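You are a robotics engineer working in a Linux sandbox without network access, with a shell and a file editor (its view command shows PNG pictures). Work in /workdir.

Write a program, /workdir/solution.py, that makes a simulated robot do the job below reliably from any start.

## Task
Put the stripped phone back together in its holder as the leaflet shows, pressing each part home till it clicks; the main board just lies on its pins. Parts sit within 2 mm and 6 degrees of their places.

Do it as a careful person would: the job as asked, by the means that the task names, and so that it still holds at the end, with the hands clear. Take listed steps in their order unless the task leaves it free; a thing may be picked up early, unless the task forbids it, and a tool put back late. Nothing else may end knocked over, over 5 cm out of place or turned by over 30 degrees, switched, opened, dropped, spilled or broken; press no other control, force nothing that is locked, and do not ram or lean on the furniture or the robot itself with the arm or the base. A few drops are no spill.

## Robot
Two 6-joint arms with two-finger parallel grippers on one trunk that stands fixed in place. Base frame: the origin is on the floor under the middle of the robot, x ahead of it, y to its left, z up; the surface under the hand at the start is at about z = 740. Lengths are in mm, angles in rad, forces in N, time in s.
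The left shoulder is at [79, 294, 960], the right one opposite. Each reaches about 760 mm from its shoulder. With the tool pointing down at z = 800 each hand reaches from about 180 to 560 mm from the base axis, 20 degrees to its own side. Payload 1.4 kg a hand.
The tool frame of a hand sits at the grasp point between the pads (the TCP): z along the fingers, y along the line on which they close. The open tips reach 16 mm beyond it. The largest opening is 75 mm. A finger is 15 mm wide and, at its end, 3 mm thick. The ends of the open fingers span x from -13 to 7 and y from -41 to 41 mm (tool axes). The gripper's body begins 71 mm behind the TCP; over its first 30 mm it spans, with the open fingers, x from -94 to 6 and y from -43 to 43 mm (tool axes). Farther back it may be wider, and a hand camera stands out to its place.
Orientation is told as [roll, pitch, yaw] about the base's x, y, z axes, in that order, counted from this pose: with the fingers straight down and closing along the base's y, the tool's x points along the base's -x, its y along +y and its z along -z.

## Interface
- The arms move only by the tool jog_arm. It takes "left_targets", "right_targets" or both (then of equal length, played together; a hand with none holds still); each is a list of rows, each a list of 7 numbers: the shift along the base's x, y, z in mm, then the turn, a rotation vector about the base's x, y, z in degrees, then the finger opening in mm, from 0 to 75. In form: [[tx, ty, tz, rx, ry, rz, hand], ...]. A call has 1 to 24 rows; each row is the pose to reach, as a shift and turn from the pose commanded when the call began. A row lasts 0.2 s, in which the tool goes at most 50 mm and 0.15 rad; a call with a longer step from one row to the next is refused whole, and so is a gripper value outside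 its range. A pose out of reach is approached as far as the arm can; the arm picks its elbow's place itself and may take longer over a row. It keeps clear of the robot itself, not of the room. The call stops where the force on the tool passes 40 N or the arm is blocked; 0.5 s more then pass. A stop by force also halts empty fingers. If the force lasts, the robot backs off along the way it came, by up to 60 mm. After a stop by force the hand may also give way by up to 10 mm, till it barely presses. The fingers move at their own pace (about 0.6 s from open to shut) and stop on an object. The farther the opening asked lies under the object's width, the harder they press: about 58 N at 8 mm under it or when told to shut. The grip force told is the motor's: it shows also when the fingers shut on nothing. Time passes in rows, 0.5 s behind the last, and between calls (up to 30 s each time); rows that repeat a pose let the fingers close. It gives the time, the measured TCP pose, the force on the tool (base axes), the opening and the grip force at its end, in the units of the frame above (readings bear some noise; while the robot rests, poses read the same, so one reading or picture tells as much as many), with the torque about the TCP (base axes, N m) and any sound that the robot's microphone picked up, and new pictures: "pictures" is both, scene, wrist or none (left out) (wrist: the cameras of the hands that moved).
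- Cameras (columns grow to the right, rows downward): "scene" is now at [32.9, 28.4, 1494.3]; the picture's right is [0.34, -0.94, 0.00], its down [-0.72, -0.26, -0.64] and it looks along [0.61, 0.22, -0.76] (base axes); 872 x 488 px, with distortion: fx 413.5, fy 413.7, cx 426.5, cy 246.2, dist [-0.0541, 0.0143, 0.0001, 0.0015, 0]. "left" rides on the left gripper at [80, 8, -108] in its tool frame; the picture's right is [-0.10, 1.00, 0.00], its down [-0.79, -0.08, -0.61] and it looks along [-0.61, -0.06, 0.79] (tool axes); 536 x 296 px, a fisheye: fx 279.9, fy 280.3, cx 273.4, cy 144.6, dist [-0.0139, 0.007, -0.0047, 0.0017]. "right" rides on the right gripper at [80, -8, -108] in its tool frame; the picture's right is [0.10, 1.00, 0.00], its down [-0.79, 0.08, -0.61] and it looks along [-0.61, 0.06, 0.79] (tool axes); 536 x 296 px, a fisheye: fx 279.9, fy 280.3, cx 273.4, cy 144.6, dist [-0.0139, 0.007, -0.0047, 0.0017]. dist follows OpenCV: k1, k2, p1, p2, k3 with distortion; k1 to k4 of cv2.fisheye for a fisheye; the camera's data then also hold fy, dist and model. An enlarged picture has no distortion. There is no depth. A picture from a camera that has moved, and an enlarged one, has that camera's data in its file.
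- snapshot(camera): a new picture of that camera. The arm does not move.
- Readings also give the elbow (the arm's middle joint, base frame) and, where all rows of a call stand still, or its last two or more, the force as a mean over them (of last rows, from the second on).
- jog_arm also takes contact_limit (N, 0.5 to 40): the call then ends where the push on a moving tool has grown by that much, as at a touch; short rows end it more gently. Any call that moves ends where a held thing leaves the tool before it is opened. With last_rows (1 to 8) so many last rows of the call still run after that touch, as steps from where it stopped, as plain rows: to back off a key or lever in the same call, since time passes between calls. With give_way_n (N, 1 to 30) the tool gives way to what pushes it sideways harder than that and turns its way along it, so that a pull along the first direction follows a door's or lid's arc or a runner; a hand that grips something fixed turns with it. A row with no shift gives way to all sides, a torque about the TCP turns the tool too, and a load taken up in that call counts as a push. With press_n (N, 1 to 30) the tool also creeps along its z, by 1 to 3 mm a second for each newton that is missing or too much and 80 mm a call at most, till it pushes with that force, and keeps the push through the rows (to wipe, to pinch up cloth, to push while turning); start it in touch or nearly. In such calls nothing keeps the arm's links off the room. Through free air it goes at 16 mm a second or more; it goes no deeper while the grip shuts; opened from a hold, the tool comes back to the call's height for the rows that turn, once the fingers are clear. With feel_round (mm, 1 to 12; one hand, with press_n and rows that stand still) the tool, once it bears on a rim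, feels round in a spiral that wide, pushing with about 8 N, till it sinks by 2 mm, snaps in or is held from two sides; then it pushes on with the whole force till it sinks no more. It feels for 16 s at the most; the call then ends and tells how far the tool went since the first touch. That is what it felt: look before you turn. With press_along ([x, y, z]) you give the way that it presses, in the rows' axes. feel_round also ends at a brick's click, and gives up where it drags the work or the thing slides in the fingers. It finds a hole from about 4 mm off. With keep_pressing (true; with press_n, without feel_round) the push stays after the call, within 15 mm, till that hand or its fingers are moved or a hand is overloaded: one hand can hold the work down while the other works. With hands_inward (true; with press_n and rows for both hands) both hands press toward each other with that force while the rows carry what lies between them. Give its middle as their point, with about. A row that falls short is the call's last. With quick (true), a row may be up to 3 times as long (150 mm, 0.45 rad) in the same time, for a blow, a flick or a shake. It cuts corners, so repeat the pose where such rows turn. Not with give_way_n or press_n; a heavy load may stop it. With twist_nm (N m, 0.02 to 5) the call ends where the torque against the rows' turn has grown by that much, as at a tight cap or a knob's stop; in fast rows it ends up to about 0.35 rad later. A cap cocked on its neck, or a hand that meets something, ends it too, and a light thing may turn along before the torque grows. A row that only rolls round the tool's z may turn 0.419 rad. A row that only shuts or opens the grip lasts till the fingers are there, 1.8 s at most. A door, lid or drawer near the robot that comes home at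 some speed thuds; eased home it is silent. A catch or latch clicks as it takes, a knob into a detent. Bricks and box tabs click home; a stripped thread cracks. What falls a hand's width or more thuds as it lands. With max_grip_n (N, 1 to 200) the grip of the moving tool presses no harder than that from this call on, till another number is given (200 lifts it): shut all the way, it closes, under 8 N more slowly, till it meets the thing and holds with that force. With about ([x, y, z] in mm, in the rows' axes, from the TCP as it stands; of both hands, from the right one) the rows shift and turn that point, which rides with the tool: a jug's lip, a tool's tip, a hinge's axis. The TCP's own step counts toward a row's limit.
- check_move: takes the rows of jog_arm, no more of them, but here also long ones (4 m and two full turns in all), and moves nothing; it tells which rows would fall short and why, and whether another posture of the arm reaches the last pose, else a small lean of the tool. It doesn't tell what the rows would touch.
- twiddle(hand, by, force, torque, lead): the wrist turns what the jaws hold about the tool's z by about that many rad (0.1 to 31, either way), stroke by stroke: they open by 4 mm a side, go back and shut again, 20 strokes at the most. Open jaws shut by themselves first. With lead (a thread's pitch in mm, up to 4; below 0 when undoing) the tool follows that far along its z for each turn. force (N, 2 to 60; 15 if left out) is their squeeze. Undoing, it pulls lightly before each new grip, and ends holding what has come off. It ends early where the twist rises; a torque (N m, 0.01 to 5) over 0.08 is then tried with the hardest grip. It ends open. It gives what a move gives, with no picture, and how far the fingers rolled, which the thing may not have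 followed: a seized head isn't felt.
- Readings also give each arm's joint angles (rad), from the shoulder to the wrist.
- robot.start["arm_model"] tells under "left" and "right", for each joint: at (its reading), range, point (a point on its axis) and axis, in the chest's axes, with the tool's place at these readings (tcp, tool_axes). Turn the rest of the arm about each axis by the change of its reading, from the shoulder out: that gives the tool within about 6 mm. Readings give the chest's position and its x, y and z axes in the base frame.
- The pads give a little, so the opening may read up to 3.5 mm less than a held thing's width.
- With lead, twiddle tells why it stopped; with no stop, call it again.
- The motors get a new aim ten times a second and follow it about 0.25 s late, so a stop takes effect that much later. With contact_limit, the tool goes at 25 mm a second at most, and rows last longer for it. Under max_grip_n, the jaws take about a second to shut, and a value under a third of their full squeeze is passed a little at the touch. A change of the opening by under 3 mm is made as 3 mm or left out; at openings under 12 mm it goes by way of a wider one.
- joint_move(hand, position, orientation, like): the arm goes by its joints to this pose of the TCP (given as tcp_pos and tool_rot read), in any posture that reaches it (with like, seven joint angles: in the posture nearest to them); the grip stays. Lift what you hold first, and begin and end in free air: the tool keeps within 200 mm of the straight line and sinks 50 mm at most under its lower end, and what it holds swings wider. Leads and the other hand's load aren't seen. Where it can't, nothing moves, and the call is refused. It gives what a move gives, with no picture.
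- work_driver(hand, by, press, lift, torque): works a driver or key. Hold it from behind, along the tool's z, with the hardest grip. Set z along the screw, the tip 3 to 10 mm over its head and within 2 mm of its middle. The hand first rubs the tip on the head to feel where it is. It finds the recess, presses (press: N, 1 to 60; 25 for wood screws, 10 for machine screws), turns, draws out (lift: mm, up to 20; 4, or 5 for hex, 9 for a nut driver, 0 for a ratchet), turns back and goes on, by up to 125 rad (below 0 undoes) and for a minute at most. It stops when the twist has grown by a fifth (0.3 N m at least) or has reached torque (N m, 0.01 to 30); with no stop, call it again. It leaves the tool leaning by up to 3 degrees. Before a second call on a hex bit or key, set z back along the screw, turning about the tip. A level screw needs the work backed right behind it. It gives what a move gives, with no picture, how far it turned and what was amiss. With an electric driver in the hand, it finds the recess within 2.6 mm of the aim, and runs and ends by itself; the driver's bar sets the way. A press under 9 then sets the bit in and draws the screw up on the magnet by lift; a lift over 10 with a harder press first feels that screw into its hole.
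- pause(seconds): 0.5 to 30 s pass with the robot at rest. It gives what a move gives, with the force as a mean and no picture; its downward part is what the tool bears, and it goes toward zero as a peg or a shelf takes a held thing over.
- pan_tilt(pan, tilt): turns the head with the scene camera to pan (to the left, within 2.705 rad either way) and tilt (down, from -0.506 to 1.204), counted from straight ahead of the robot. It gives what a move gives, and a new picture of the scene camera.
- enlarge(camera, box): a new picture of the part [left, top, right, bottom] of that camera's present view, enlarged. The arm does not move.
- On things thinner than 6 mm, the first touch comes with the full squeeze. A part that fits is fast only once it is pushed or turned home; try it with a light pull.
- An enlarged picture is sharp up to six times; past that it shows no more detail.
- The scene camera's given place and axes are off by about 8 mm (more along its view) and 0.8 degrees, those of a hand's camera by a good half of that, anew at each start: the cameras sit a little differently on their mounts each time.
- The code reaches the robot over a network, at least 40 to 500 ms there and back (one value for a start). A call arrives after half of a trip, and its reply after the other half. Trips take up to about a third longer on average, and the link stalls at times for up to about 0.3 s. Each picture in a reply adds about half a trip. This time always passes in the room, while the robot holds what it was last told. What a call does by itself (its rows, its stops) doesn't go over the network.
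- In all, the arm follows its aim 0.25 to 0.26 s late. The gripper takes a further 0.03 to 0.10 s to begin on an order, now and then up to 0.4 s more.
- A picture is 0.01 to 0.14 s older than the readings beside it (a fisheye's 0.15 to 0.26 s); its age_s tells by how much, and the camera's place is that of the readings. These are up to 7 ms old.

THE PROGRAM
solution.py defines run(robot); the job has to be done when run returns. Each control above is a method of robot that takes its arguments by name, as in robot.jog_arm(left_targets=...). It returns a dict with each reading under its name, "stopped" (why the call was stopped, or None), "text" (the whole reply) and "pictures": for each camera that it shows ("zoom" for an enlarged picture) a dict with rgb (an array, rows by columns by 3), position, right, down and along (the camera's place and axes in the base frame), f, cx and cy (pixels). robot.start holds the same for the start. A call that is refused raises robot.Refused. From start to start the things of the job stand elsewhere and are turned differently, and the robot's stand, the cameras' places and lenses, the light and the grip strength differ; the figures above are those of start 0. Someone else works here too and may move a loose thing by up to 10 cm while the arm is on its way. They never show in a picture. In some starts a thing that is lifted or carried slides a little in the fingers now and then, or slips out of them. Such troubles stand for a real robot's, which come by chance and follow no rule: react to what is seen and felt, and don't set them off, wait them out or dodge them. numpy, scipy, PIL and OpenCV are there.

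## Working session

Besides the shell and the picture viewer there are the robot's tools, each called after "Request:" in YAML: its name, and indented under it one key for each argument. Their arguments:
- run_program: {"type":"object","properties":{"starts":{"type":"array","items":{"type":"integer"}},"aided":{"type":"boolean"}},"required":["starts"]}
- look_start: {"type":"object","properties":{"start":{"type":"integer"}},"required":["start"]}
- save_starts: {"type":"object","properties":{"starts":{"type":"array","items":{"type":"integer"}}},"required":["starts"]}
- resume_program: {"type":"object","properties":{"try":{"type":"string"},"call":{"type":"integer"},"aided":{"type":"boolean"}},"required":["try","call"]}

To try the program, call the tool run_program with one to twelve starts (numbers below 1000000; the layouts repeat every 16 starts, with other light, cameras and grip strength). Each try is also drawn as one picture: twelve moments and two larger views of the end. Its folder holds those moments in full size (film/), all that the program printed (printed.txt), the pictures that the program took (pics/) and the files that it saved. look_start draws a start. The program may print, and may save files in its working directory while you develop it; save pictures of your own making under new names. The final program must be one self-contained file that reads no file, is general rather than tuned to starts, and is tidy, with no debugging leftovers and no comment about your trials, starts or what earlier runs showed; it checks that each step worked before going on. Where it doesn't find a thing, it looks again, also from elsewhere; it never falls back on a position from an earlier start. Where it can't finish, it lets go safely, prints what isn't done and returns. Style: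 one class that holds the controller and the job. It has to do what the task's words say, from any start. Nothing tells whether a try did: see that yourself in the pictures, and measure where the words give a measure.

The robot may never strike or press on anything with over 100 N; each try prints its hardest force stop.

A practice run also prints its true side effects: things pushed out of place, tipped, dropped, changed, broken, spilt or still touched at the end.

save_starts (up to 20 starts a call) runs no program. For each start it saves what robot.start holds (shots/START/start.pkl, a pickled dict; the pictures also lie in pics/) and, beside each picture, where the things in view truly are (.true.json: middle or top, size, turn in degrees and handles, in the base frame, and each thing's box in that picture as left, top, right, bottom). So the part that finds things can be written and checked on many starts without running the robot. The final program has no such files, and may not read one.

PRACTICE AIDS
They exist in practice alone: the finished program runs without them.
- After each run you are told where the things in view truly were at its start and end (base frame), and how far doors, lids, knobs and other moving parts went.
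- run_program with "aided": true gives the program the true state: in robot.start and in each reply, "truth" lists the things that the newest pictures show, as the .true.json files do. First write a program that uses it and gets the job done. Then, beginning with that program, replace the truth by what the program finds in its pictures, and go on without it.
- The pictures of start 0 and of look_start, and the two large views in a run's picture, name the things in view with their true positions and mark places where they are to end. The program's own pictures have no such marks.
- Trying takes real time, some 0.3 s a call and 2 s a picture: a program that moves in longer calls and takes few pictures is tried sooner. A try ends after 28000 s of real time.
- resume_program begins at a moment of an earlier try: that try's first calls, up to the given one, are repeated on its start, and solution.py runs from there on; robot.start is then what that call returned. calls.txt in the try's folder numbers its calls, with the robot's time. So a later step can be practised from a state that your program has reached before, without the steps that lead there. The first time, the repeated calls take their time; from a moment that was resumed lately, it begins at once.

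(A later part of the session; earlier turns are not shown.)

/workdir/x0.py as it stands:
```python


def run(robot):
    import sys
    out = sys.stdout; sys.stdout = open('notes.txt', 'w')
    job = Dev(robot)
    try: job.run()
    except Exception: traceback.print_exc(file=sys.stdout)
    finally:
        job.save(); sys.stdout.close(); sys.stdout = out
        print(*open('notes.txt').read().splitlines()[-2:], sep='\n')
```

```bash
cd /workdir && wc -l p*.py x0.py dev.py && cat p4.py
```

```text
   305 p1.py
   262 p1_old.py
   294 p1_v5.py
   252 p2.py
   212 p2_v5.py
   250 p2_v6.py
    54 p3.py
   858 p4.py
   367 p4_old.py
   439 p4_v2.py
   718 p4_v3.py
   749 p4_v4.py
   788 p4_v5.py
     4 p5.py
    21 pa.py
   100 pg.py
    14 plot.py
    20 pm0.py
    17 pr.py
     7 pu.py
    11 x0.py
    89 dev.py
  5831 total


# ------------------------------------------------------------------------------------------ the job

SAFE = 38.0
HOVER = 16.0
PROUD = 1.5
PRESSES = (12, 16, 19)
PARKED = np.array([-0.3, 0.05, 1.8, 1.25, 1.57, -0.3])
WOBBLE = variances(0.7, 0.7, 0.7, 0.004, 0.004, 0.004)
STEPS_FOR_A_PART = 24


class Trouble(Exception):
    """A step has not worked."""


class PhoneAssembly:
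    """Finds the parts, and puts them into the phone one by one.

    A Kalman filter holds the phone's place in the base frame and, for each arm, the offsets of its joints, of its
    camera, and what remains near its present posture. Every picture of a thing at a known height corrects it.
    """

    def __init__(self, robot):
        self.robot = robot
        self.reading = robot.start
        self.arms = [self.new_arm(name, 4 + 18 * k) for k, name in enumerate(("left", "right"))]
        self.frames = {name: np.array(picture["rgb"].shape[1::-1]) for name, picture in robot.start["pictures"].items()}
        self.pans = [0.0, 0.2, -0.2]
        self.state = np.zeros(40)
        self.spread = variances(12, 12, 12, 0.02, *np.repeat([0.035, 0.035, 0.8, 0.006, 0.7, 0.004] * 2, 3))
        self.landmark = None
        self.head_error = np.eye(4)
        self.adrift = True
        self.bench = []
        self.places = {}
        self.vague = set()
        self.misses = []
        self.plan = None
        self.clicks = 0
        self.presses = 0
        self.popped = False
        self.done = []
        self.phone = HOLDER.model

    def new_arm(self, name, first):
        model, picture = self.reading["arm_model"][name], self.reading["pictures"][name]
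        zero, (low, high) = np.array(model["at"])[JOINTS], np.array(model["range"])[JOINTS].T
        return Record(name=name, side=1 if name == "right" else -1, zero=zero,
                      low=low + [0.12, 0.12, 0.35, 0.12, 0.12, 0.12], high=high - 0.12,
                      axes=np.array(model["axis"])[JOINTS], points=np.array(model["point"])[JOINTS],
                      tool=axes_at(model["tool_axes"], model["tcp"]),
                      chest=axes_at(self.reading["chest axes"], self.reading["chest position"]),
                      lens=Record(f=picture["f"], centre=np.array([picture["cx"], picture["cy"]])),
                      mount=inv(tool_read(self.reading, name)) @ camera_of(picture),
                      offsets=slice(first, first + 6), slack=slice(first + 6, first + 12),
                      local=slice(first + 12, first + 18),
                      command=zero, angles=zero, opening=min(75.0, self.reading[name + "_opening"]),
                      friction=FRICTION.copy(), calibrated=False, load=None)

    # -- the whole job

    def run(self):
        try:
            for name in PARTS:
                self.assemble(name)
        except Trouble as trouble:
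            print(f"Given up: {trouble}. Not fitted: {', '.join(name for name in PARTS if name not in self.done)}.")
        else:
            print("The phone is back together.")
        finally:
            self.stand_clear()

    def assemble(self, name):
        """Take the step that the state of things calls for, till the part is home."""
        self.clicks, self.presses, self.misses = 0, 0, []
        for step in itertools.count():
            if name in self.done and not self.popped:
                return
            if step == STEPS_FOR_A_PART:
                raise Trouble(f"the {name} does not go home")
            try:
                self.next_step(name)
            except (Trouble, LinAlgError) as trouble:
                print(f"With the {name}: {trouble}.")

    def next_step(self, name):
        untried = [arm for arm in self.arms if not arm.calibrated]
        if self.adrift:
            self.survey()
        elif untried:
            self.calibrate(untried[0])
        elif self.plan and self.plan.arm.load:
            self.deliver(self.plan.arm)
        elif name in self.done:
            self.press_again(self.plan.arm)
        elif self.is_home(name):
            self.done.append(name)
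            self.places.pop(name, None)
            self.phone = joined([(self.phone, np.eye(4)), (PARTS[name].model, PARTS[name].seat)])
        elif name not in self.places:
            self.find(name)
        elif self.worth_pressing(name):
            self.press_home(self.plan.arm, name)
        else:
            self.pick(name)

    def is_home(self, name):
        """Whether the part has clicked or, if it is one that does not, is seen to lie flat in its place."""
        if PARTS[name].clicks:
            return self.clicks > 0
        return self.in_guides(name) and self.astray(name, self.places[name])[1] < 1.2

    def worth_pressing(self, name):
        return self.in_guides(name) and self.presses < 3

    def stand_clear(self):
        """Lay down what is still held, and take the hands away."""
        for arm in self.arms * 2:
            try:
                if arm.load:
                    self.set_aside(arm)
                self.park(arm)
            except Trouble as trouble:
                print(f"In standing clear: {trouble}.")

    # -- where things are

    def tool(self, arm, angles=None, change=0):
        state = self.state + change
        angles = arm.angles if angles is None else angles
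        flange = forward(arm, angles + state[arm.offsets])[0]
        return inv(pose(*state[:4])) @ flange @ motion(state[arm.slack] + state[arm.local])

    def camera(self, arm, change=0):
        return self.tool(arm, change=change) @ arm.mount

    def offset(self, arm, held, goal):
        return twist_of(inv(goal) @ self.tool(arm) @ held)

    def angles_for(self, arm, tool):
        flange = pose(*self.state[:4]) @ tool @ inv(motion(self.state[arm.slack] + self.state[arm.local]))
        angles = backward(arm, flange)
        return None if angles is None else angles - self.state[arm.offsets]

    def nearest(self, arm, tool, room=0.13):
        """The angles for that pose, drawn toward the shoulder as far as is needed to reach it."""
        inward = (apply(inv(pose(*self.state[:4])) @ arm.chest, arm.points[0]) - tool[:3, 3]) * [1, 1, 0]
        for share in np.arange(0, 0.4, 0.02):
            angles = self.angles_for(arm, pose(*inward * share) @ tool)
            if leeway(arm, angles) > room:
                return angles
        raise Trouble("the place is out of reach")

    def width(self, arm):
        return self.reading[arm.name + "_opening"]

    def lowest(self, arm, angles):
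        """The height of the lowest point of the hand and of what it holds."""
        points = hand_points(self.width(arm))
        if arm.load:
            points = np.vstack([points, self.corners(arm.load.name, arm.load.place)])
        return apply(self.tool(arm, angles), points)[:, 2].min()

    def raised(self, arm, angles, height):
        """These angles with the shoulder raised till nothing is under that height."""
        for _ in range(3):
            angles = angles - SHOULDER * max(0, height - self.lowest(arm, angles)) / 540
        return angles

    def corners(self, name, place, margin=0):
        size = PARTS[name].size
        return apply(place, prism(rect(0, 0, *size[:2] + 2 * margin), 0, size[2]))

    def things(self, but=None):
        """The holder with what is fitted, and the loose parts, as (model, pose) pairs."""
        parts = [(PARTS[name].model, place) for name, place in self.places.items() if name != but]
        return [(self.phone, np.eye(4))] + parts

    def clearance(self, points, but=None):
        return min(gap(model, apply(inv(place), points)) for model, place in self.things(but) + self.bench)

    def ground(self, name, place, margin=-2):
        """The height of the highest thing under a part at that place."""
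        reach = PARTS[name].size[:2] / 2 + margin
        x, y = np.meshgrid(*(np.linspace(-side, side, 3 + int(side / 3)) for side in reach))
        above = apply(levelled(place, 100), np.c_[x.ravel(), y.ravel(), np.zeros(x.size)])
        return 100 - min(trace(model, apply(inv(there), above), np.tile(-there[2, :3], (x.size, 1)))[0].min()
                         for model, there in self.things(name) + self.bench)

    def astray(self, name, place):
        """How far the corners of a part at that place are from their seat: sideways, and in height."""
        seat = PARTS[name].seat
        if PARTS[name].turns != 1:
            pitch = 2 * np.pi / (PARTS[name].turns or 360)
            seat = seat @ pose(yaw=pitch * np.rint(yaw_of(place) / pitch))
        errors = np.abs(self.corners(name, place) - self.corners(name, seat))[:4]
        return errors[:, :2].max(), errors[:, 2].max()

    def in_guides(self, name):
        if name not in self.places or name in self.vague:
            return False
        item, place = PARTS[name], self.places[name]
        aside, above = self.astray(name, place)
        return aside < 1.7 and above < item.mouth + 2.5 and (tilt_of(place) < 0.16 or not item.clicks)

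    def settled(self, arm, name, place):
        """That pose, drawn a little along the line of sight toward the height at which a part stands in its guides:
        a picture tells the distance of a small part least well."""
        item, ray = PARTS[name], place[:3, 3] - self.camera(arm)[:3, 3]
        doubt = item.clicks * 40 / item.size.max() / norm(ray)
        return pose(*ray * np.clip((item.seat[2, 3] + PROUD - place[2, 3]) / ray[2], -doubt, doubt)) @ place

    def room_for(self, name, tool, width, least, most):
        """How much wider than a part the fingers may open at that pose, between these limits."""
        for spare in np.arange(least, most + 4):
            if self.clearance(apply(tool, hand_points(width + spare)), name) < 0.3:
                break
        return max(least, spare - 3)

    # -- moving

    def play(self, arm, path, opening=None, **options):
        """Command these joint angles, one set to a row, with rows between where they lie far apart."""
        arm.opening = arm.opening if opening is None else float(np.clip(opening, 0, 75))
        path = list(np.clip(path, arm.low - 0.06, arm.high + 0.06))
        path = [angles for start, end in zip([arm.command, *path], path)
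                for angles in self.steps(arm, start, end, 3 if options.get("quick") else 1)]
        for first in range(0, len(path), 24):
            start, stretch = forward(arm, arm.command)[0], path[first:first + 24]
            rows = [[*shift_and_turn(start, forward(arm, angles)[0]) * np.repeat([1, 180 / np.pi], 3), arm.opening]
                    for angles in stretch]
            self.order("jog_arm", **{arm.name + "_targets": np.array(rows).tolist()}, **options)
            arm.command = arm.angles if self.reading["stopped"] else stretch[-1]
            if "out of reach" in self.reading["text"]:
                self.anchor(arm)
                raise Trouble(f"the {arm.name} arm fell short")
            if arm.load and self.width(arm) < arm.load.width - 4:
                self.lose(arm.load.name, self.tool(arm) @ arm.load.place)
                arm.load = None
                raise Trouble("it has slipped out of the fingers")
            if self.reading["stopped"] and (arm.load or "left the tool" not in self.reading["stopped"]):
                raise Trouble(f"the {arm.name} arm was stopped")

    def anchor(self, arm):
        """Command the pose that the arm has, so that it is known again from where the rows count."""
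        arm.command = arm.angles
        self.order("joint_move", hand=arm.name, position=self.reading[arm.name + "_tcp_pos"],
                   orientation=self.reading[arm.name + "_tool_rot"], like=self.reading[arm.name + "_joint angles"])

    def order(self, control, **arguments):
        try:
            self.take(getattr(self.robot, control)(**arguments))
        except self.robot.Refused as refusal:
            raise Trouble(f"a move was refused ({refusal})") from refusal

    def take(self, reading):
        """Take in new readings; what was learned about a posture fades as the arm leaves it."""
        self.reading = reading
        heard = str(reading.get("heard"))
        clicks = self.clicks + heard.count("snap") - heard.count("pop")
        self.clicks, self.popped = max(clicks, 0), self.popped or clicks < 0
        for arm in self.arms:
            angles = backward(arm, tool_read(reading, arm.name), self.joints(arm))
            angles = self.joints(arm) if angles is None else angles
            kept = np.exp(-norm(angles - arm.angles) / 0.3)
            self.state[arm.local] *= kept
            self.spread[arm.local] *= kept
            self.spread[:, arm.local] *= kept
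            self.spread[arm.local, arm.local] += (1 - kept ** 2) * WOBBLE
            arm.angles = angles

    def joints(self, arm):
        return np.array(self.reading[arm.name + "_joint angles"])[JOINTS]

    def steps(self, arm, start, end, pace=1):
        move = shift_and_turn(forward(arm, start)[0], forward(arm, end)[0])
        size = max(norm(move[:3]) / 40, norm(move[3:]) / 0.125, np.abs(end - start).max() / 0.125)
        return ramp(start, end, int(size / pace) + 1)

    def move(self, arm, *corners, opening=None):
        """Go through these sets of angles, and in the end as much farther as friction holds the joints back."""
        corners = [arm.command, *corners]
        path = [angles for start, end in zip(corners, corners[1:]) if norm(end - start) > 1e-3
                for angles in self.steps(arm, start, end)]
        goal, way = corners[-1], np.zeros(6)
        for angles in [arm.angles, *path]:
            way = np.where(np.abs(goal - angles) > 0.012, np.sign(goal - angles), way)
        beyond = goal + SLIDING_SHARE * way * arm.friction[(way > 0).astype(int), np.arange(6)]
        self.play(arm, path + [beyond] * 2 + [goal], opening)

    def travel(self, arm, goal, opening=None):
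        """Go to these angles over everything on the mat, with the other arm out of the way."""
        for other in self.arms:
            if other is not arm and goal is not PARKED:
                self.park(other)
        way = [arm.command, *self.steps(arm, arm.command, goal)]
        if self.bench:
            way = [self.raised(arm, angles, SAFE) for angles in way]
        self.move(arm, *way, goal, opening=opening)

    def park(self, arm):
        if norm(arm.command - PARKED) > 0.01:
            self.travel(arm, PARKED)

    def lift(self, arm, height):
        """Raise the shoulder till the hand and its load are really that high."""
        for more in (10, 18, 26):
            if self.lowest(arm, arm.angles) < height:
< truncated lines 335-615 >
...s to have slid, look again before another background."""
        load, place = arm.load, self.seen_in_hand(arm, view)
        if differ(load.place, place, load.spread):
            self.lift(arm, self.lowest(arm, arm.angles) + 3)
            view = self.look(arm, self.corners(load.name, self.tool(arm) @ place, 10))
            first, place = place, self.seen_in_hand(arm, view)
            if differ(load.place, place, load.spread):
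                if differ(first, place, load.spread):
                    raise Trouble("it is not clear how it sits in the fingers")
                load.taken = place
        load.place = place

    def look_over(self, arm, name):
        """Look at a part's seat, and at the part if it is in the fingers."""
        points = self.corners(name, PARTS[name].seat, 20)
        if arm.load:
            points = np.vstack([points, self.corners(name, self.tool(arm) @ arm.load.place, 3)])
        view = self.look(arm, points, 230)
        self.observe_holder(arm, view)
        if arm.load:
            self.check_load(arm, view)
        return view

    def inspect(self, arm, name):
        """See how a part lies at its seat."""
        self.vague.add(name)
        self.play(arm, [arm.angles], max(arm.opening, 60))
        view, place = self.look_over(arm, name), self.places[name]
        own = variances(0.8, 0.8, 1.2, 0.05, 0.05, 0.035 if PARTS[name].turns else 1e-3)
        found = self.observe(arm, view, name, levelled(place, PARTS[name].seat[2, 3] + 1), own, 7 * own, needed=0.5)
        if found is None:
            raise Trouble("it is not to be seen in its seat")
        self.vague.remove(name)
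        self.places[name] = self.settled(arm, name, found)

    def calibrate(self, arm):
        """Find how the hand's camera sits from the fingers, and the joints' offsets from views of the holder."""
        self.travel(arm, self.nearest(arm, fingers_at((arm.side * 170, -85, 50), arm.side * -1.0, -0.4, 0)), 66)
        view = self.look(arm, apply(self.tool(arm), [[6, -48, 20], [6, 48, 20], [-40, 0, -22]]))
        result = fit(view, lambda place: finger_outline(view, self.width(arm), place), inv(arm.mount),
                     carried(variances(4, 4, 6, 0.008, 0.008, 0.008), arm.mount))
        if result.share < 0.8:
            raise Trouble("the fingers are not to be seen")
        arm.mount = inv(result.place)
        for number, (y, z, turn, lean) in enumerate([(-35, 60, -1.2, -0.5), (-35, 45, 0.4, 0.3), (10, 30, 0, 0.55)]):
            self.travel(arm, self.nearest(arm, fingers_at((0, y, z), arm.side * turn, lean, 0)), 75)
            view = self.look(arm, stack(rect(0, 0, 70, 150), 0))
            if number == 0:
                holder = self.camera(arm) @ search(view, HOLDER, inv(self.camera(arm)), (50, 50), 0.14)[0][1]
                self.absorb(arm, inv(holder) @ self.tool(arm))
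            self.observe_holder(arm, view)
        self.head_error = pose(*self.state[:4]) @ inv(self.landmark)
        arm.calibrated = True

    def absorb(self, arm, tool):
        """Move the state, without making it surer, so that the tool has about that pose."""
        for _ in range(3):
            error, slope = slopes(lambda change: twist_of(inv(tool) @ self.tool(arm, change=change)), 40)
            own = variances(1, 1, 10, 0.05, 0.05, 0.05)
            self.state = self.state - self.spread @ slope.T @ solve(slope @ self.spread @ slope.T + own, error)

    # -- planning

    def grasps(self, name):
        """The ways to hold a part, the best first: a hand that leans back a little sees and grips best.
        Where the part has been sought in vain, another side is preferred."""
        item, found, failed = PARTS[name], [], self.plan if len(self.misses) > 1 else None
        turns = np.radians(np.arange(0, 360, 90 if item.turns else 15))
        for lean, arm, turn in itertools.product(np.radians(np.arange(-34, 45, 4)), self.arms, turns):
            width = item.size[int(abs(np.sin(turn)) > 0.5)]
            frame = pose(z=item.size[2], yaw=turn) @ pose(y=-item.back)
            in_vain = failed is not None and arm is failed.arm and np.cos(turn - failed.turn) > 0.7
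            if width < 66:
                found.append(Record(arm=arm, turn=turn, lean=lean, width=width, frame=frame,
                                    tool=frame @ fingers_at((0, 0, 0), 0, lean, item.grip),
                                    cost=1.3 * abs(lean + 0.25) - 0.3 + 0.6 * in_vain))
        return sorted(found, key=lambda grasp: grasp.cost)

    def strain(self, name, grasp, place, spare=3.5):
        """What it costs to be near the end of the arm's reach, and near other things, with the part at that place."""
        room = leeway(grasp.arm, self.angles_for(grasp.arm, place @ grasp.tool))
        if room < 0.02:
            return np.inf
        clear = self.clearance(apply(place @ grasp.tool, hand_points(grasp.width + spare)), name)
        return 250 * max(0, 0.14 - room) ** 2 + 2.5 * max(0, 0.8 - clear)

    def best_way(self, name, grasps, start, goal):
        """The cheapest plan to take the part from a place to a goal."""
        turns, best = PARTS[name].turns or 12, Record(total=np.inf)
        for grasp in grasps:
            if grasp.cost >= best.total:
                break
            cost = grasp.cost + self.strain(name, grasp, goal @ pose(z=PARTS[name].mouth / 2))
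            for number in sorted(range(turns), key=lambda number: min(number, turns - number)):
                place = start @ pose(yaw=2 * np.pi * number / turns)
                total = cost + self.strain(name, grasp, place, 6) if cost < best.total else np.inf
                if total < best.total:
                    best = Record(**vars(grasp), start=place, goal=goal, total=total)
        return best

    def make_plan(self, name):
        """How to take a part to its seat, or else to a free place on the mat where it lies better."""
        seat, start, grasps = PARTS[name].seat, self.places[name], self.grasps(name)
        direct = self.best_way(name, grasps, start, seat)
        if direct.total < 1.6:
            return direct
        taking = [grasp for grasp in grasps if self.strain(name, grasp, start, 6) < 4]
        putting = [grasp for grasp in grasps if self.strain(name, grasp, seat @ pose(z=PARTS[name].mouth / 2)) < 4]
        options = [(direct.total, direct)]
        for stop in self.free_places(name, start):
            first = self.best_way(name, taking, start, stop)
            if first.total < np.inf:
                second = min(self.best_way(name, putting, stop, seat).total, 6 + 3 * abs(yaw_of(stop)))
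                options.append((0.5 + max(first.total, 0) + max(second, 0) + abs(yaw_of(stop)) / 4, first))
        total, plan = min(options, key=lambda option: option[0])
        if total == np.inf:
            self.lose(name, start)
            raise Trouble("it is out of reach")
        return plan

    def free_places(self, name, near):
        """For each way round, the two free places for a part on the mat that lie nearest to a pose."""
        mat = self.bench[0][1]
        spots = [mat @ pose(x, y, MAT) for x in range(-220, 221, 20) for y in range(-80, 61, 20)]
        spots = sorted((spot for spot in spots if abs(spot[0, 3]) > 70), key=lambda spot: apart(spot, near))
        for yaw in np.radians(np.arange(-180, 180, 20)):
            turned = (pose(*spot[:3, 3], yaw) for spot in spots[:40])
            yield from itertools.islice((place for place in turned if self.ground(name, place, 7) < MAT + 1), 2)

    # -- the steps

    def pick(self, name):
        plan = self.plan = self.make_plan(name)
        arm, item, place = plan.arm, PARTS[name], plan.start
        spare = min(self.room_for(name, place @ plan.tool, plan.width, 6, 26), 75 - plan.width)
        height = self.corners(name, place)[:, 2].max() + (24 if name in self.vague else 14)
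        self.places[name] = place
        self.hover(arm, place @ plan.tool, height, plan.width + spare)
        place = self.places[name] = self.spot(arm, name)
        if np.abs(self.corners(name, place) - self.corners(name, plan.start)).max() > 12 or self.worth_pressing(name):
            return
        held, goal = inv(plan.tool) @ plan.frame, place @ plan.frame
        across = 0.4 if spare > 12 else 0.7
        self.line_up(arm, held, goal, [across, 0.5, 0.05, 12, 10, 10], 0.9, above=12)
        if spare < 16:
            self.line_up(arm, held, goal, [across, 0.5, 0.4, 10, 10, 10], 0.7, above=item.grip + 3)
        self.line_up(arm, held, goal, [across, 0.5, 0.9, 10, 10, 10], 0.5)
        self.close_on(arm, name)
        taken = held @ inv(motion(self.offset(arm, held, goal) * [0, 1, 1, 1, 0, 0])) @ inv(plan.frame)
        spread = variances(0.25, 0.6, 0.6, 0.04, 0.02, 0.01 if item.turns else 1e-3)
        slide = variances(0.3, 2.5, 2, 0.25, 0.1, 0.03 if item.turns else 1e-3)
        arm.load = Record(name=name, taken=taken, place=taken, width=self.width(arm), origin=self.places.pop(name),
                          spread=carried(spread, plan.frame), slide=carried(slide, plan.frame), goal=plan.goal, tries=0)
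        self.presses, self.misses = 0, []

    def close_on(self, arm, name):
        """Shut the fingers slowly, so that the part stays level, and then firmly."""
        self.play(arm, [arm.command] * 5, 0, max_grip_n=7)
        self.play(arm, [arm.command] * 3, 0, max_grip_n=22)
        if not -2.5 < self.width(arm) - self.plan.width < 1.5:
            self.set_fingers(arm, max(self.width(arm), self.plan.width) + 6)
            self.lift(arm, self.corners(name, self.places[name])[:, 2].max() + 5)
            raise Trouble("the fingers did not take it squarely")

    def deliver(self, arm):
        """Take the part to its goal; if that fails again and again, lay it down to take it anew."""
        load = arm.load
        load.tries += 1
        if load.tries > 2:
            self.set_aside(arm)
        elif load.goal is not PARTS[load.name].seat:
            self.set_down(arm, load.goal)
        else:
            self.insert(arm, load.name)
            self.release(arm)
            if not self.clicks:
                self.inspect(arm, load.name)

    def set_aside(self, arm):
        """Lay the part on the mat near where it was taken, best turned as it belongs."""
        load = arm.load
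        self.set_down(arm, min(self.free_places(load.name, load.origin), default=load.origin,
                               key=lambda place: self.strain(load.name, self.plan, place, 8) + abs(yaw_of(place))))

    def set_down(self, arm, place):
        name, held = arm.load.name, inv(self.plan.tool)
        held[:3, 3] = arm.load.place[:3, 3]
        self.hover(arm, place @ inv(held), place[2, 3] + HOVER)
        with suppress(Trouble):
            self.line_up(arm, held, place, [0.4, 0.4, 0.1, 15, 15, 5], 1.0, above=6)
        if arm.load:
            self.touch_down(arm, held, place, shake=False)
            self.release(arm)
            self.places[name] = levelled(self.places[name], place[2, 3])

    def insert(self, arm, name):
        """Line the part up over its seat and lower it, till it is seen to stand in its guides."""
        item = PARTS[name]
        mouth, reach = item.seat @ pose(z=item.mouth), item.size[:2] / 2
        weights = [1, 1, 0.12, max(reach[1], 14), reach[0], norm(reach) if item.turns else 2]
        self.hover(arm, mouth @ self.plan.tool, item.seat[2, 3] + HOVER)
        self.look_over(arm, name)
        self.line_up(arm, arm.load.place, mouth, weights, 0.7, above=6)
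        for allowed in (1.0, 1.1, 1.3, 1.5):
            self.look_over(arm, name)
            self.line_up(arm, arm.load.place, mouth, weights, 0.25, above=5)
            self.touch_down(arm, arm.load.place, item.seat)
            self.look_over(arm, name)
            place = self.settled(arm, name, self.tool(arm) @ arm.load.place)
            if self.clicks or self.astray(name, place)[0] < allowed:
                if item.tall and not self.clicks:
                    self.push(arm, arm.load.place, item.seat, PRESSES[:2])
                return
            self.lift(arm, mouth[2, 3] + 2)
        raise Trouble("it does not find its guides")

    def release(self, arm):
        self.relax(arm)
        name, place = arm.load.name, self.tool(arm) @ arm.load.place
        self.places[name], arm.load = place, None
        self.vague.add(name)
        self.set_fingers(arm, self.width(arm) + self.room_for(name, self.tool(arm), self.width(arm), 4.2, 14))
        self.lift(arm, self.corners(name, place)[:, 2].max() + 5)
        self.unsettle(arm)

    def press_home(self, arm, name):
        """Press the part till it clicks; one that does not click is only touched, to make it settle."""
        self.presses += 1
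        self.press(arm, name, PRESSES if PARTS[name].clicks else (4,))
        if not self.clicks:
            self.inspect(arm, name)

    def press_again(self, arm):
        """A fitted part has popped out of its seat: press them again, the nearest first, till one clicks."""
        self.clicks = 0
        for name in sorted(self.done, key=lambda name: apart(PARTS[name].seat, PARTS[self.done[-1]].seat)):
            if PARTS[name].clicks and not self.clicks:
                self.press(arm, name, PRESSES[:2])
        self.popped = False
        if not self.clicks:
            raise Trouble("a part was heard to pop, but none clicks again")

    def press(self, arm, name, forces):
        """Press on the part's top with the fingertips, which lean forward so that they bear on nothing else."""
        item = PARTS[name]
        top = item.seat @ pose(z=item.size[2] + 1)
        tools = [fingers_at((0, 0, 0), turn, lean, 0.01) for turn in (self.plan.turn, 0)
                 for lean in np.arange(max(self.plan.lean, 0.07), 0.85, 0.07)]
        held = inv(max(tools, key=lambda tool: min(0.05, leeway(arm, self.angles_for(arm, top @ tool)))))
        offset = self.offset(arm, held, top)
        if norm(offset[:2]) > 20 or norm(offset[3:]) > 0.17:
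            self.hover(arm, top @ inv(held), top[2, 3] + 12, 60)
            self.look_over(arm, name)
        self.set_fingers(arm, 12 if item.size.max() >= 18 else 4)
        self.line_up(arm, held, top, [1, 1, 0.1, 5, 5, 2], 0.7, above=7)
        self.push(arm, held, top, forces)
        self.lift(arm, top[2, 3] + 5)

    def push(self, arm, held, goal, forces):
        """Touch down with a pose in the hand, and bear on it harder and harder till something clicks."""
        self.touch_down(arm, held, goal)
        rest, (tool, jacobian) = arm.command, forward(arm, arm.angles)
        give = jacobian.T @ np.r_[0, 0, -1, np.cross(tool[:3, :3] @ held[:3, 3], [0, 0, -1])] / STIFFNESS
        for force in forces:
            if not self.clicks:
                self.play(arm, ramp(arm.command, rest + force * give, 3) + [rest + force * give] * 2)
        self.play(arm, ramp(arm.command, rest, 2) + [arm.angles])
        self.unsettle(arm)
```

```bash
cd /workdir && sed -n 328,620p p4.py
```

```text
        arm.friction[kind] = np.clip(arm.friction[kind] + 0.8 * np.clip(short, -0.007, 0.007),
                                     0.5 * FRICTION[kind], 2 * FRICTION[kind])

    def line_up(self, arm, held, goal, weights, tolerance, above=0.0):
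        """Nudge a pose in the hand to a goal, or so far above it that lowering the shoulder takes it there.
        The weights say what each part of the error counts. It ends where no nudge promises to gain the tolerance."""
        for attempt in range(24):
            error, slope = slopes(lambda change: twist_of(inv(goal) @ self.tool(arm, arm.angles + change) @ held), 6)
            mix = np.eye(6)
            if above:
                mix[:, 2] -= slope[:, 1] / slope[2, 1] * (np.arange(6) != 2)
            mix *= np.array(weights)[:, None]
            error, slope = mix @ error - [0, 0, weights[2] * above, 0, 0, 0], mix @ slope
            left, step = min(self.corrections(arm, error, slope), key=lambda option: option[0])
            if error @ error - left > (tolerance * (1 + attempt / 6)) ** 2:
                if np.abs(step).max() > 0.03:
                    self.move(arm, arm.angles + step * np.where(SHOULDER & (step > 0), 0.6, 1))
                else:
                    self.nudge(arm, step * np.where(SHOULDER & (step > 0), 0.8, 1))
            elif norm(error) > 2.5 + tolerance:
                break
            elif self.strained(arm):
                self.relax(arm)
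            else:
                return
        raise Trouble("the hand does not line up")

    def corrections(self, arm, error, slope):
        """For each choice of joints: the squared error to be expected after their best step, and that step."""
        least, most = np.minimum(arm.low - arm.angles, 0), np.maximum(arm.high - arm.angles, 0)
        for chosen in map(np.array, itertools.product([False, True], repeat=6)):
            step, free = np.zeros(6), chosen.copy()
            for _ in range(2):
                share = slope[:, free]
                rest = error + slope @ (step * ~free)
                step[free] = -solve(share.T @ share + 60 * np.eye(free.sum()), share.T @ rest)
                free &= (least < step) & (step < most)
                step = np.clip(step, least, most)
            yield norm(error + slope @ step) ** 2 + 0.4 * norm(slope * SCATTER * chosen) ** 2, step

    def hover(self, arm, tool, height, opening=None):
        """Come to rest over a pose of the tool, with only the shoulder raised."""
        self.travel(arm, self.raised(arm, self.nearest(arm, tool, 0), height), opening)

    def touch_down(self, arm, held, goal, shake=True):
        """Lower the shoulder alone till the hand bears lightly, and shake the friction out of the wrist."""
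        aim = arm.angles + SHOULDER * (arm.friction[1, 1] + 0.006 + self.offset(arm, held, goal)[2] / 500)
        ways = [[1, 0, 0, 1, 1, 1], [-1, 0, 0, 1, -1, -1], [1, 0, 0, -1, 1, -1], [-1, 0, 0, -1, -1, 1]]
        shaking = list(aim + arm.friction.mean(0) * [0.8, 0, 0, 1, 1, 1] * ways) if shake else []
        self.play(arm, ramp(arm.angles, aim, 5) + [aim] * 2 + shaking + [aim])
        self.unsettle(arm)

    def unsettle(self, arm):
        """A push bends the arm by more than its readings tell, and may shift the holder."""
        self.spread[arm.local, arm.local] += 2 * WOBBLE
        self.spread[:4, :4] += variances(0.4, 0.4, 0, 0.003)

    def set_fingers(self, arm, opening):
        self.play(arm, [arm.command] * 3, opening)

    # -- looking

    def enlarge(self, camera, middle, width, height):
        limit = self.frames[camera]
        size = np.minimum([width, height], limit)
        corner = np.clip(middle - size / 2, 0, limit - size)
        reply = self.robot.enlarge(camera=camera, box=[int(value) for value in (*corner, *corner + size)])
        return view_of(reply["pictures"]["zoom"])

    def look(self, arm, points, widest=200):
        """An enlarged picture of these points from a hand's camera."""
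        self.relax(arm)
        seen = apply(inv(self.camera(arm)), points)
        aside = norm(seen[:, :2], axis=1, keepdims=True)
        spots = seen[:, :2] / aside * np.arctan2(aside, seen[:, 2:]) * arm.lens.f + arm.lens.centre
        size = np.clip(np.ptp(spots, axis=0).max(), 90, widest)
        return self.enlarge(arm.name, (spots.min(0) + spots.max(0)) / 2, size, size)

    def scene_of(self, arm, but=None):
        """What may hide a part, or without a name the holder, from a hand's camera, in that camera's axes."""
        back = inv(self.camera(arm))
        tool = back @ self.tool(arm)
        scene = [(model, back @ place) for model, place in self.things(but)[0 if but else 1:]]
        if arm.load and arm.load.name != but:
            scene.append((PARTS[arm.load.name].model, tool @ arm.load.place))
        return scene + hand_scene(tool, self.width(arm))

    def match(self, view, name, others, guess, *priors):
        """Fit a part, or without a name the holder; a later, wider prior counts where it fits clearly better."""
        model, best = PARTS[name].model if name else self.phone, Record(share=-1, count=1)
        for prior in priors:
            if best.share < 0.85:
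                result = fit(view, lambda place: outline(view, model, place, others), guess, prior)
                if result.share > best.share + 0.1 and result.share * result.count >= best.share * best.count:
                    best = result
        return best

    def observe(self, arm, view, name, place, *owns, needed=0.6):
        """Fit a thing near a place that is known to within one of its own covariances.
        Corrects the filter, and gives the pose in the phone's axes; None if it is not there."""
        def mismatch(change, seen):
            return twist_of(inv(seen) @ inv(self.camera(arm, change)) @ place)

        guess = inv(self.camera(arm)) @ place
        slope = slopes(lambda change: mismatch(change, guess), 40)[1]
        priors = [slope @ self.spread @ slope.T + own for own in owns]
        result = self.match(view, name, self.scene_of(arm, name), guess, *priors)
        if result.share < needed:
            return None
        gain = self.spread @ slope.T @ inv(result.prior)
        change = np.zeros(40)
        for _ in range(4):
            change = gain @ (slope @ change - mismatch(change, result.place))
        self.state = self.state + change
        self.spread = self.spread - gain @ (result.prior - result.spread) @ gain.T
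        return self.camera(arm) @ result.place

    def observe_holder(self, arm, view):
        for looseness in (0, 1):
            self.spread[:4, :4] += looseness * variances(2.5, 2.5, 0, 0.02)
            if self.observe(arm, view, None, np.eye(4), 1e-6 * np.eye(6), needed=0.54) is not None:
                return
        self.adrift = True
        raise Trouble("the holder is not where it was")

    def overview(self):
        """A picture of the mat from the head, with the holder's pose in it."""
        for arm in self.arms:
            self.park(arm)
        self.order("pan_tilt", pan=self.pans[0], tilt=0.97)
        view = view_of(self.reading["pictures"]["scene"])
        holder = search(view, HOLDER, inv(view.given) @ pose(500, 0, 740 - MAT), (220, 320))[0][1]
        view = self.close_up(holder, 640)
        result = self.match(view, None, [], holder, variances(4, 4, 14, 0.015, 0.015, 0.06))
        if result.share < 0.55:
            self.pans.append(self.pans.pop(0))
            raise Trouble("the holder is not to be seen")
        return view, result.place

    def close_up(self, place, width):
        """An enlarged picture from the head, about that wide at a pose in its camera's axes."""
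        view = view_of(self.reading["pictures"]["scene"])
        return self.enlarge("scene", project(view, place[:3, 3]), *np.array([1, 0.56]) * width * view.f / place[2, 3])

    def sharpened(self, view, holder):
        return mosaic(view, [self.close_up(holder @ pose(x, 0, STAND), 380) for x in (-135, 135)])

    def survey(self):
        """Find the holder with the scene camera: the first time with all parts, later to follow where it went."""
        view, holder = self.overview()
        self.landmark = pose(*(view.given @ holder)[:3, 3], yaw_of(view.given @ holder))
        if not self.bench:
            self.state[:4] = *self.landmark[:3, 3], yaw_of(self.landmark)
            self.take_stock(self.sharpened(view, holder), holder)
        shift = levelled(inv(pose(*self.state[:4])) @ self.head_error @ self.landmark, 0)
        if norm(twist_of(shift) * [1, 1, 0, 0, 0, 80]) > 4:
            moved = pose(*self.state[:4]) @ shift
            self.state[:4] = *moved[:3, 3], yaw_of(moved)
            self.spread[:4, :4] += variances(2, 2, 0, 0.015)
            self.bench = [(model, inv(shift) @ place) for model, place in self.bench]
            self.places = {name: place if self.in_guides(name) else inv(shift) @ place
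                           for name, place in self.places.items()}
        self.adrift = False
        return view, holder

    def take_stock(self, view, holder):
        """Find the parts, the plainest to see first: the cover lies on the mat, the others on small stands."""
        self.bench = [(BENCH, np.eye(4))]
        levels = {name: MAT if name == "back cover" else STAND for name in PARTS}
        options = [(score, name, inv(holder) @ place) for name, item in PARTS.items()
                   for score, place in search(view, item, holder @ pose(z=levels[name]), (290, 150), count=8)]
        for _, name, place in sorted(options, key=lambda option: -option[0]):
            if name not in self.places and self.ground(name, place) < MAT + 1:
                self.places[name] = place
                if levels[name] == STAND:
                    stand = prism(rect(0, 0, *0.8 * PARTS[name].size[:2]), MAT - STAND, 0)
                    self.bench.append((build((stand, "mat")), place))

    def lose(self, name, place):
        """A part is gone from that place."""
        self.places.pop(name, None)
        self.misses.append(place)

    def find(self, name):
        """Seek a part all over the bench, and note the likeliest place: near where it was, and not yet tried."""
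        view, holder = self.survey()
        view, item = self.sharpened(view, holder), PARTS[name]
        scene = [(model, holder @ place) for model, place in self.things() + self.bench[:1]]
        options = [(0.45, levelled(last, self.ground(name, last))) for last in self.misses[:1]]
        for score, place in search(view, item, holder @ pose(z=STAND), (310, 170), count=10):
            place = self.rested(name, inv(holder) @ place, inv(holder)[:3, 3])
            way = apart(place, self.misses[0]) if self.misses else 0
            options.append((score + 0.6 * evidence(view, item.model, holder @ place, scene) - way / 1500, place))
        tries = [sum(apart(place, miss) < 10 for miss in self.misses[1:]) for _, place in options]
        self.places[name] = options[np.argmax([score - 0.25 * tried for (score, _), tried in zip(options, tries)])][1]
        self.vague.add(name)
        if any(tries):
            self.pans.append(self.pans.pop(0))

    def rested(self, name, place, eye):
        """That pose, moved along the line of sight from above till it lies on something."""
        ray = (place[:3, 3] - eye) / (place[2, 3] - eye[2])
        for z in np.arange(10, MAT - 8, -2):
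            there = pose(*ray * (z - place[2, 3])) @ place
            if self.ground(name, there) > z - 1:
                break
        return levelled(there, z)

    def spot(self, arm, name):
        """Measure where a part lies with a hand's camera; if it is not just where it was thought, seek it nearby."""
        item, place = PARTS[name], self.places[name]
        if name not in self.vague:
            turn, tilted = 0.04 if item.turns else 1e-3, tilt_of(place) > 0.03
            own = variances(2, 2, 1, 0.05, 0.05, turn) if tilted else variances(2, 2, 0.2, 0.004, 0.004, turn)
            found = self.observe(arm, self.look(arm, self.corners(name, place, 8)), name, place, own, needed=0.76)
            if found is not None:
                return found
        view, camera = self.look(arm, self.corners(name, place, 30)), self.camera(arm)
        guesses = search(view, item, inv(camera) @ levelled(place, place[2, 3]), (35, 35), count=3)
        best = self.likeliest(arm, view, name, [inv(camera) @ place] + [guess for _, guess in guesses])
        self.vague.discard(name)
        if best.worth > 0.8:
            found = self.observe(arm, view, name, camera @ best.place, self.loosely(name, best.place, 6))
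            if found is not None:
                ground = self.ground(name, found)
                return levelled(found, ground) if tilt_of(found) < 0.1 and abs(found[2, 3] - ground) < 2 else found
        self.lose(name, place)
        raise Trouble("it is not where it was")

    def likeliest(self, arm, view, name, guesses):
        """The best fit of a part near any of these guesses; if it is not a good one, the part may lie aslant."""
        item, scene = PARTS[name], self.scene_of(arm, name)
        bench = [(BENCH, inv(self.camera(arm)) @ self.bench[0][1])]

        def tried(guess):
            result = self.match(view, name, scene, guess, self.loosely(name, guess, 6))
            result.worth = (result.share * min(1, result.count / 60)
                            + 0.5 * evidence(view, item.model, result.place, scene + bench))
            return result

        results = sorted(map(tried, guesses), key=lambda result: -result.worth)
        if results[0].share < 0.88:
            top = pose(z=item.size[2])
            turns = [(0.5, 0, 0), (-0.5, 0, 0), (0, 0.5, 0), (0, -0.5, 0), (0, 0, 1.57), (0, 0, 3.14), (0, 0, -1.57)]
            results += [tried(results[0].place @ top @ motion([0, 0, 0, *turn]) @ inv(top)) for turn in turns]
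        return max(results, key=lambda result: result.worth)

    def loosely(self, name, seen, along):
        """The covariance of a part that may lie aslant, and that much nearer to the camera or farther."""
        ray = inv(seen)[:3, 3] / norm(seen[:3, 3])
        spread = variances(1.5, 1.5, 1.5, 0.15, 0.15, 0.08 if PARTS[name].turns else 1e-3)
        spread[:3, :3] += along ** 2 * np.outer(ray, ray)
        return spread

    def seen_in_hand(self, arm, view):
        load = arm.load
        result = self.match(view, load.name, self.scene_of(arm, load.name), inv(arm.mount) @ load.taken,
                            load.spread, load.spread + load.slide)
        if result.share < 0.4:
            raise Trouble("it is not clear how it sits in the fingers")
        return arm.mount @ result.place

    def check_load(self, arm, view):
        """Measure how the part sits in the fingers; if it seems to have slid, look again before another background."""
        load, place = arm.load, self.seen_in_hand(arm, view)
        if differ(load.place, place, load.spread):
            self.lift(arm, self.lowest(arm, arm.angles) + 3)
            view = self.look(arm, self.corners(load.name, self.tool(arm) @ place, 10))
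            first, place = place, self.seen_in_hand(arm, view)
            if differ(load.place, place, load.spread):
                if differ(first, place, load.spread):
                    raise Trouble("it is not clear how it sits in the fingers")
                load.taken = place
        load.place = place

    def look_over(self, arm, name):
        """Look at a part's seat, and at the part if it is in the fingers."""
        points = self.corners(name, PARTS[name].seat, 20)
        if arm.load:
            points = np.vstack([points, self.corners(name, self.tool(arm) @ arm.load.place, 3)])
        view = self.look(arm, points, 230)
        self.observe_holder(arm, view)
        if arm.load:
            self.check_load(arm, view)
        return view

    def inspect(self, arm, name):
        """See how a part lies at its seat."""
        self.vague.add(name)
        self.play(arm, [arm.angles], max(arm.opening, 60))
        view, place = self.look_over(arm, name), self.places[name]
        own = variances(0.8, 0.8, 1.2, 0.05, 0.05, 0.035 if PARTS[name].turns else 1e-3)
        found = self.observe(arm, view, name, levelled(place, PARTS[name].seat[2, 3] + 1), own, 7 * own, needed=0.5)
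```

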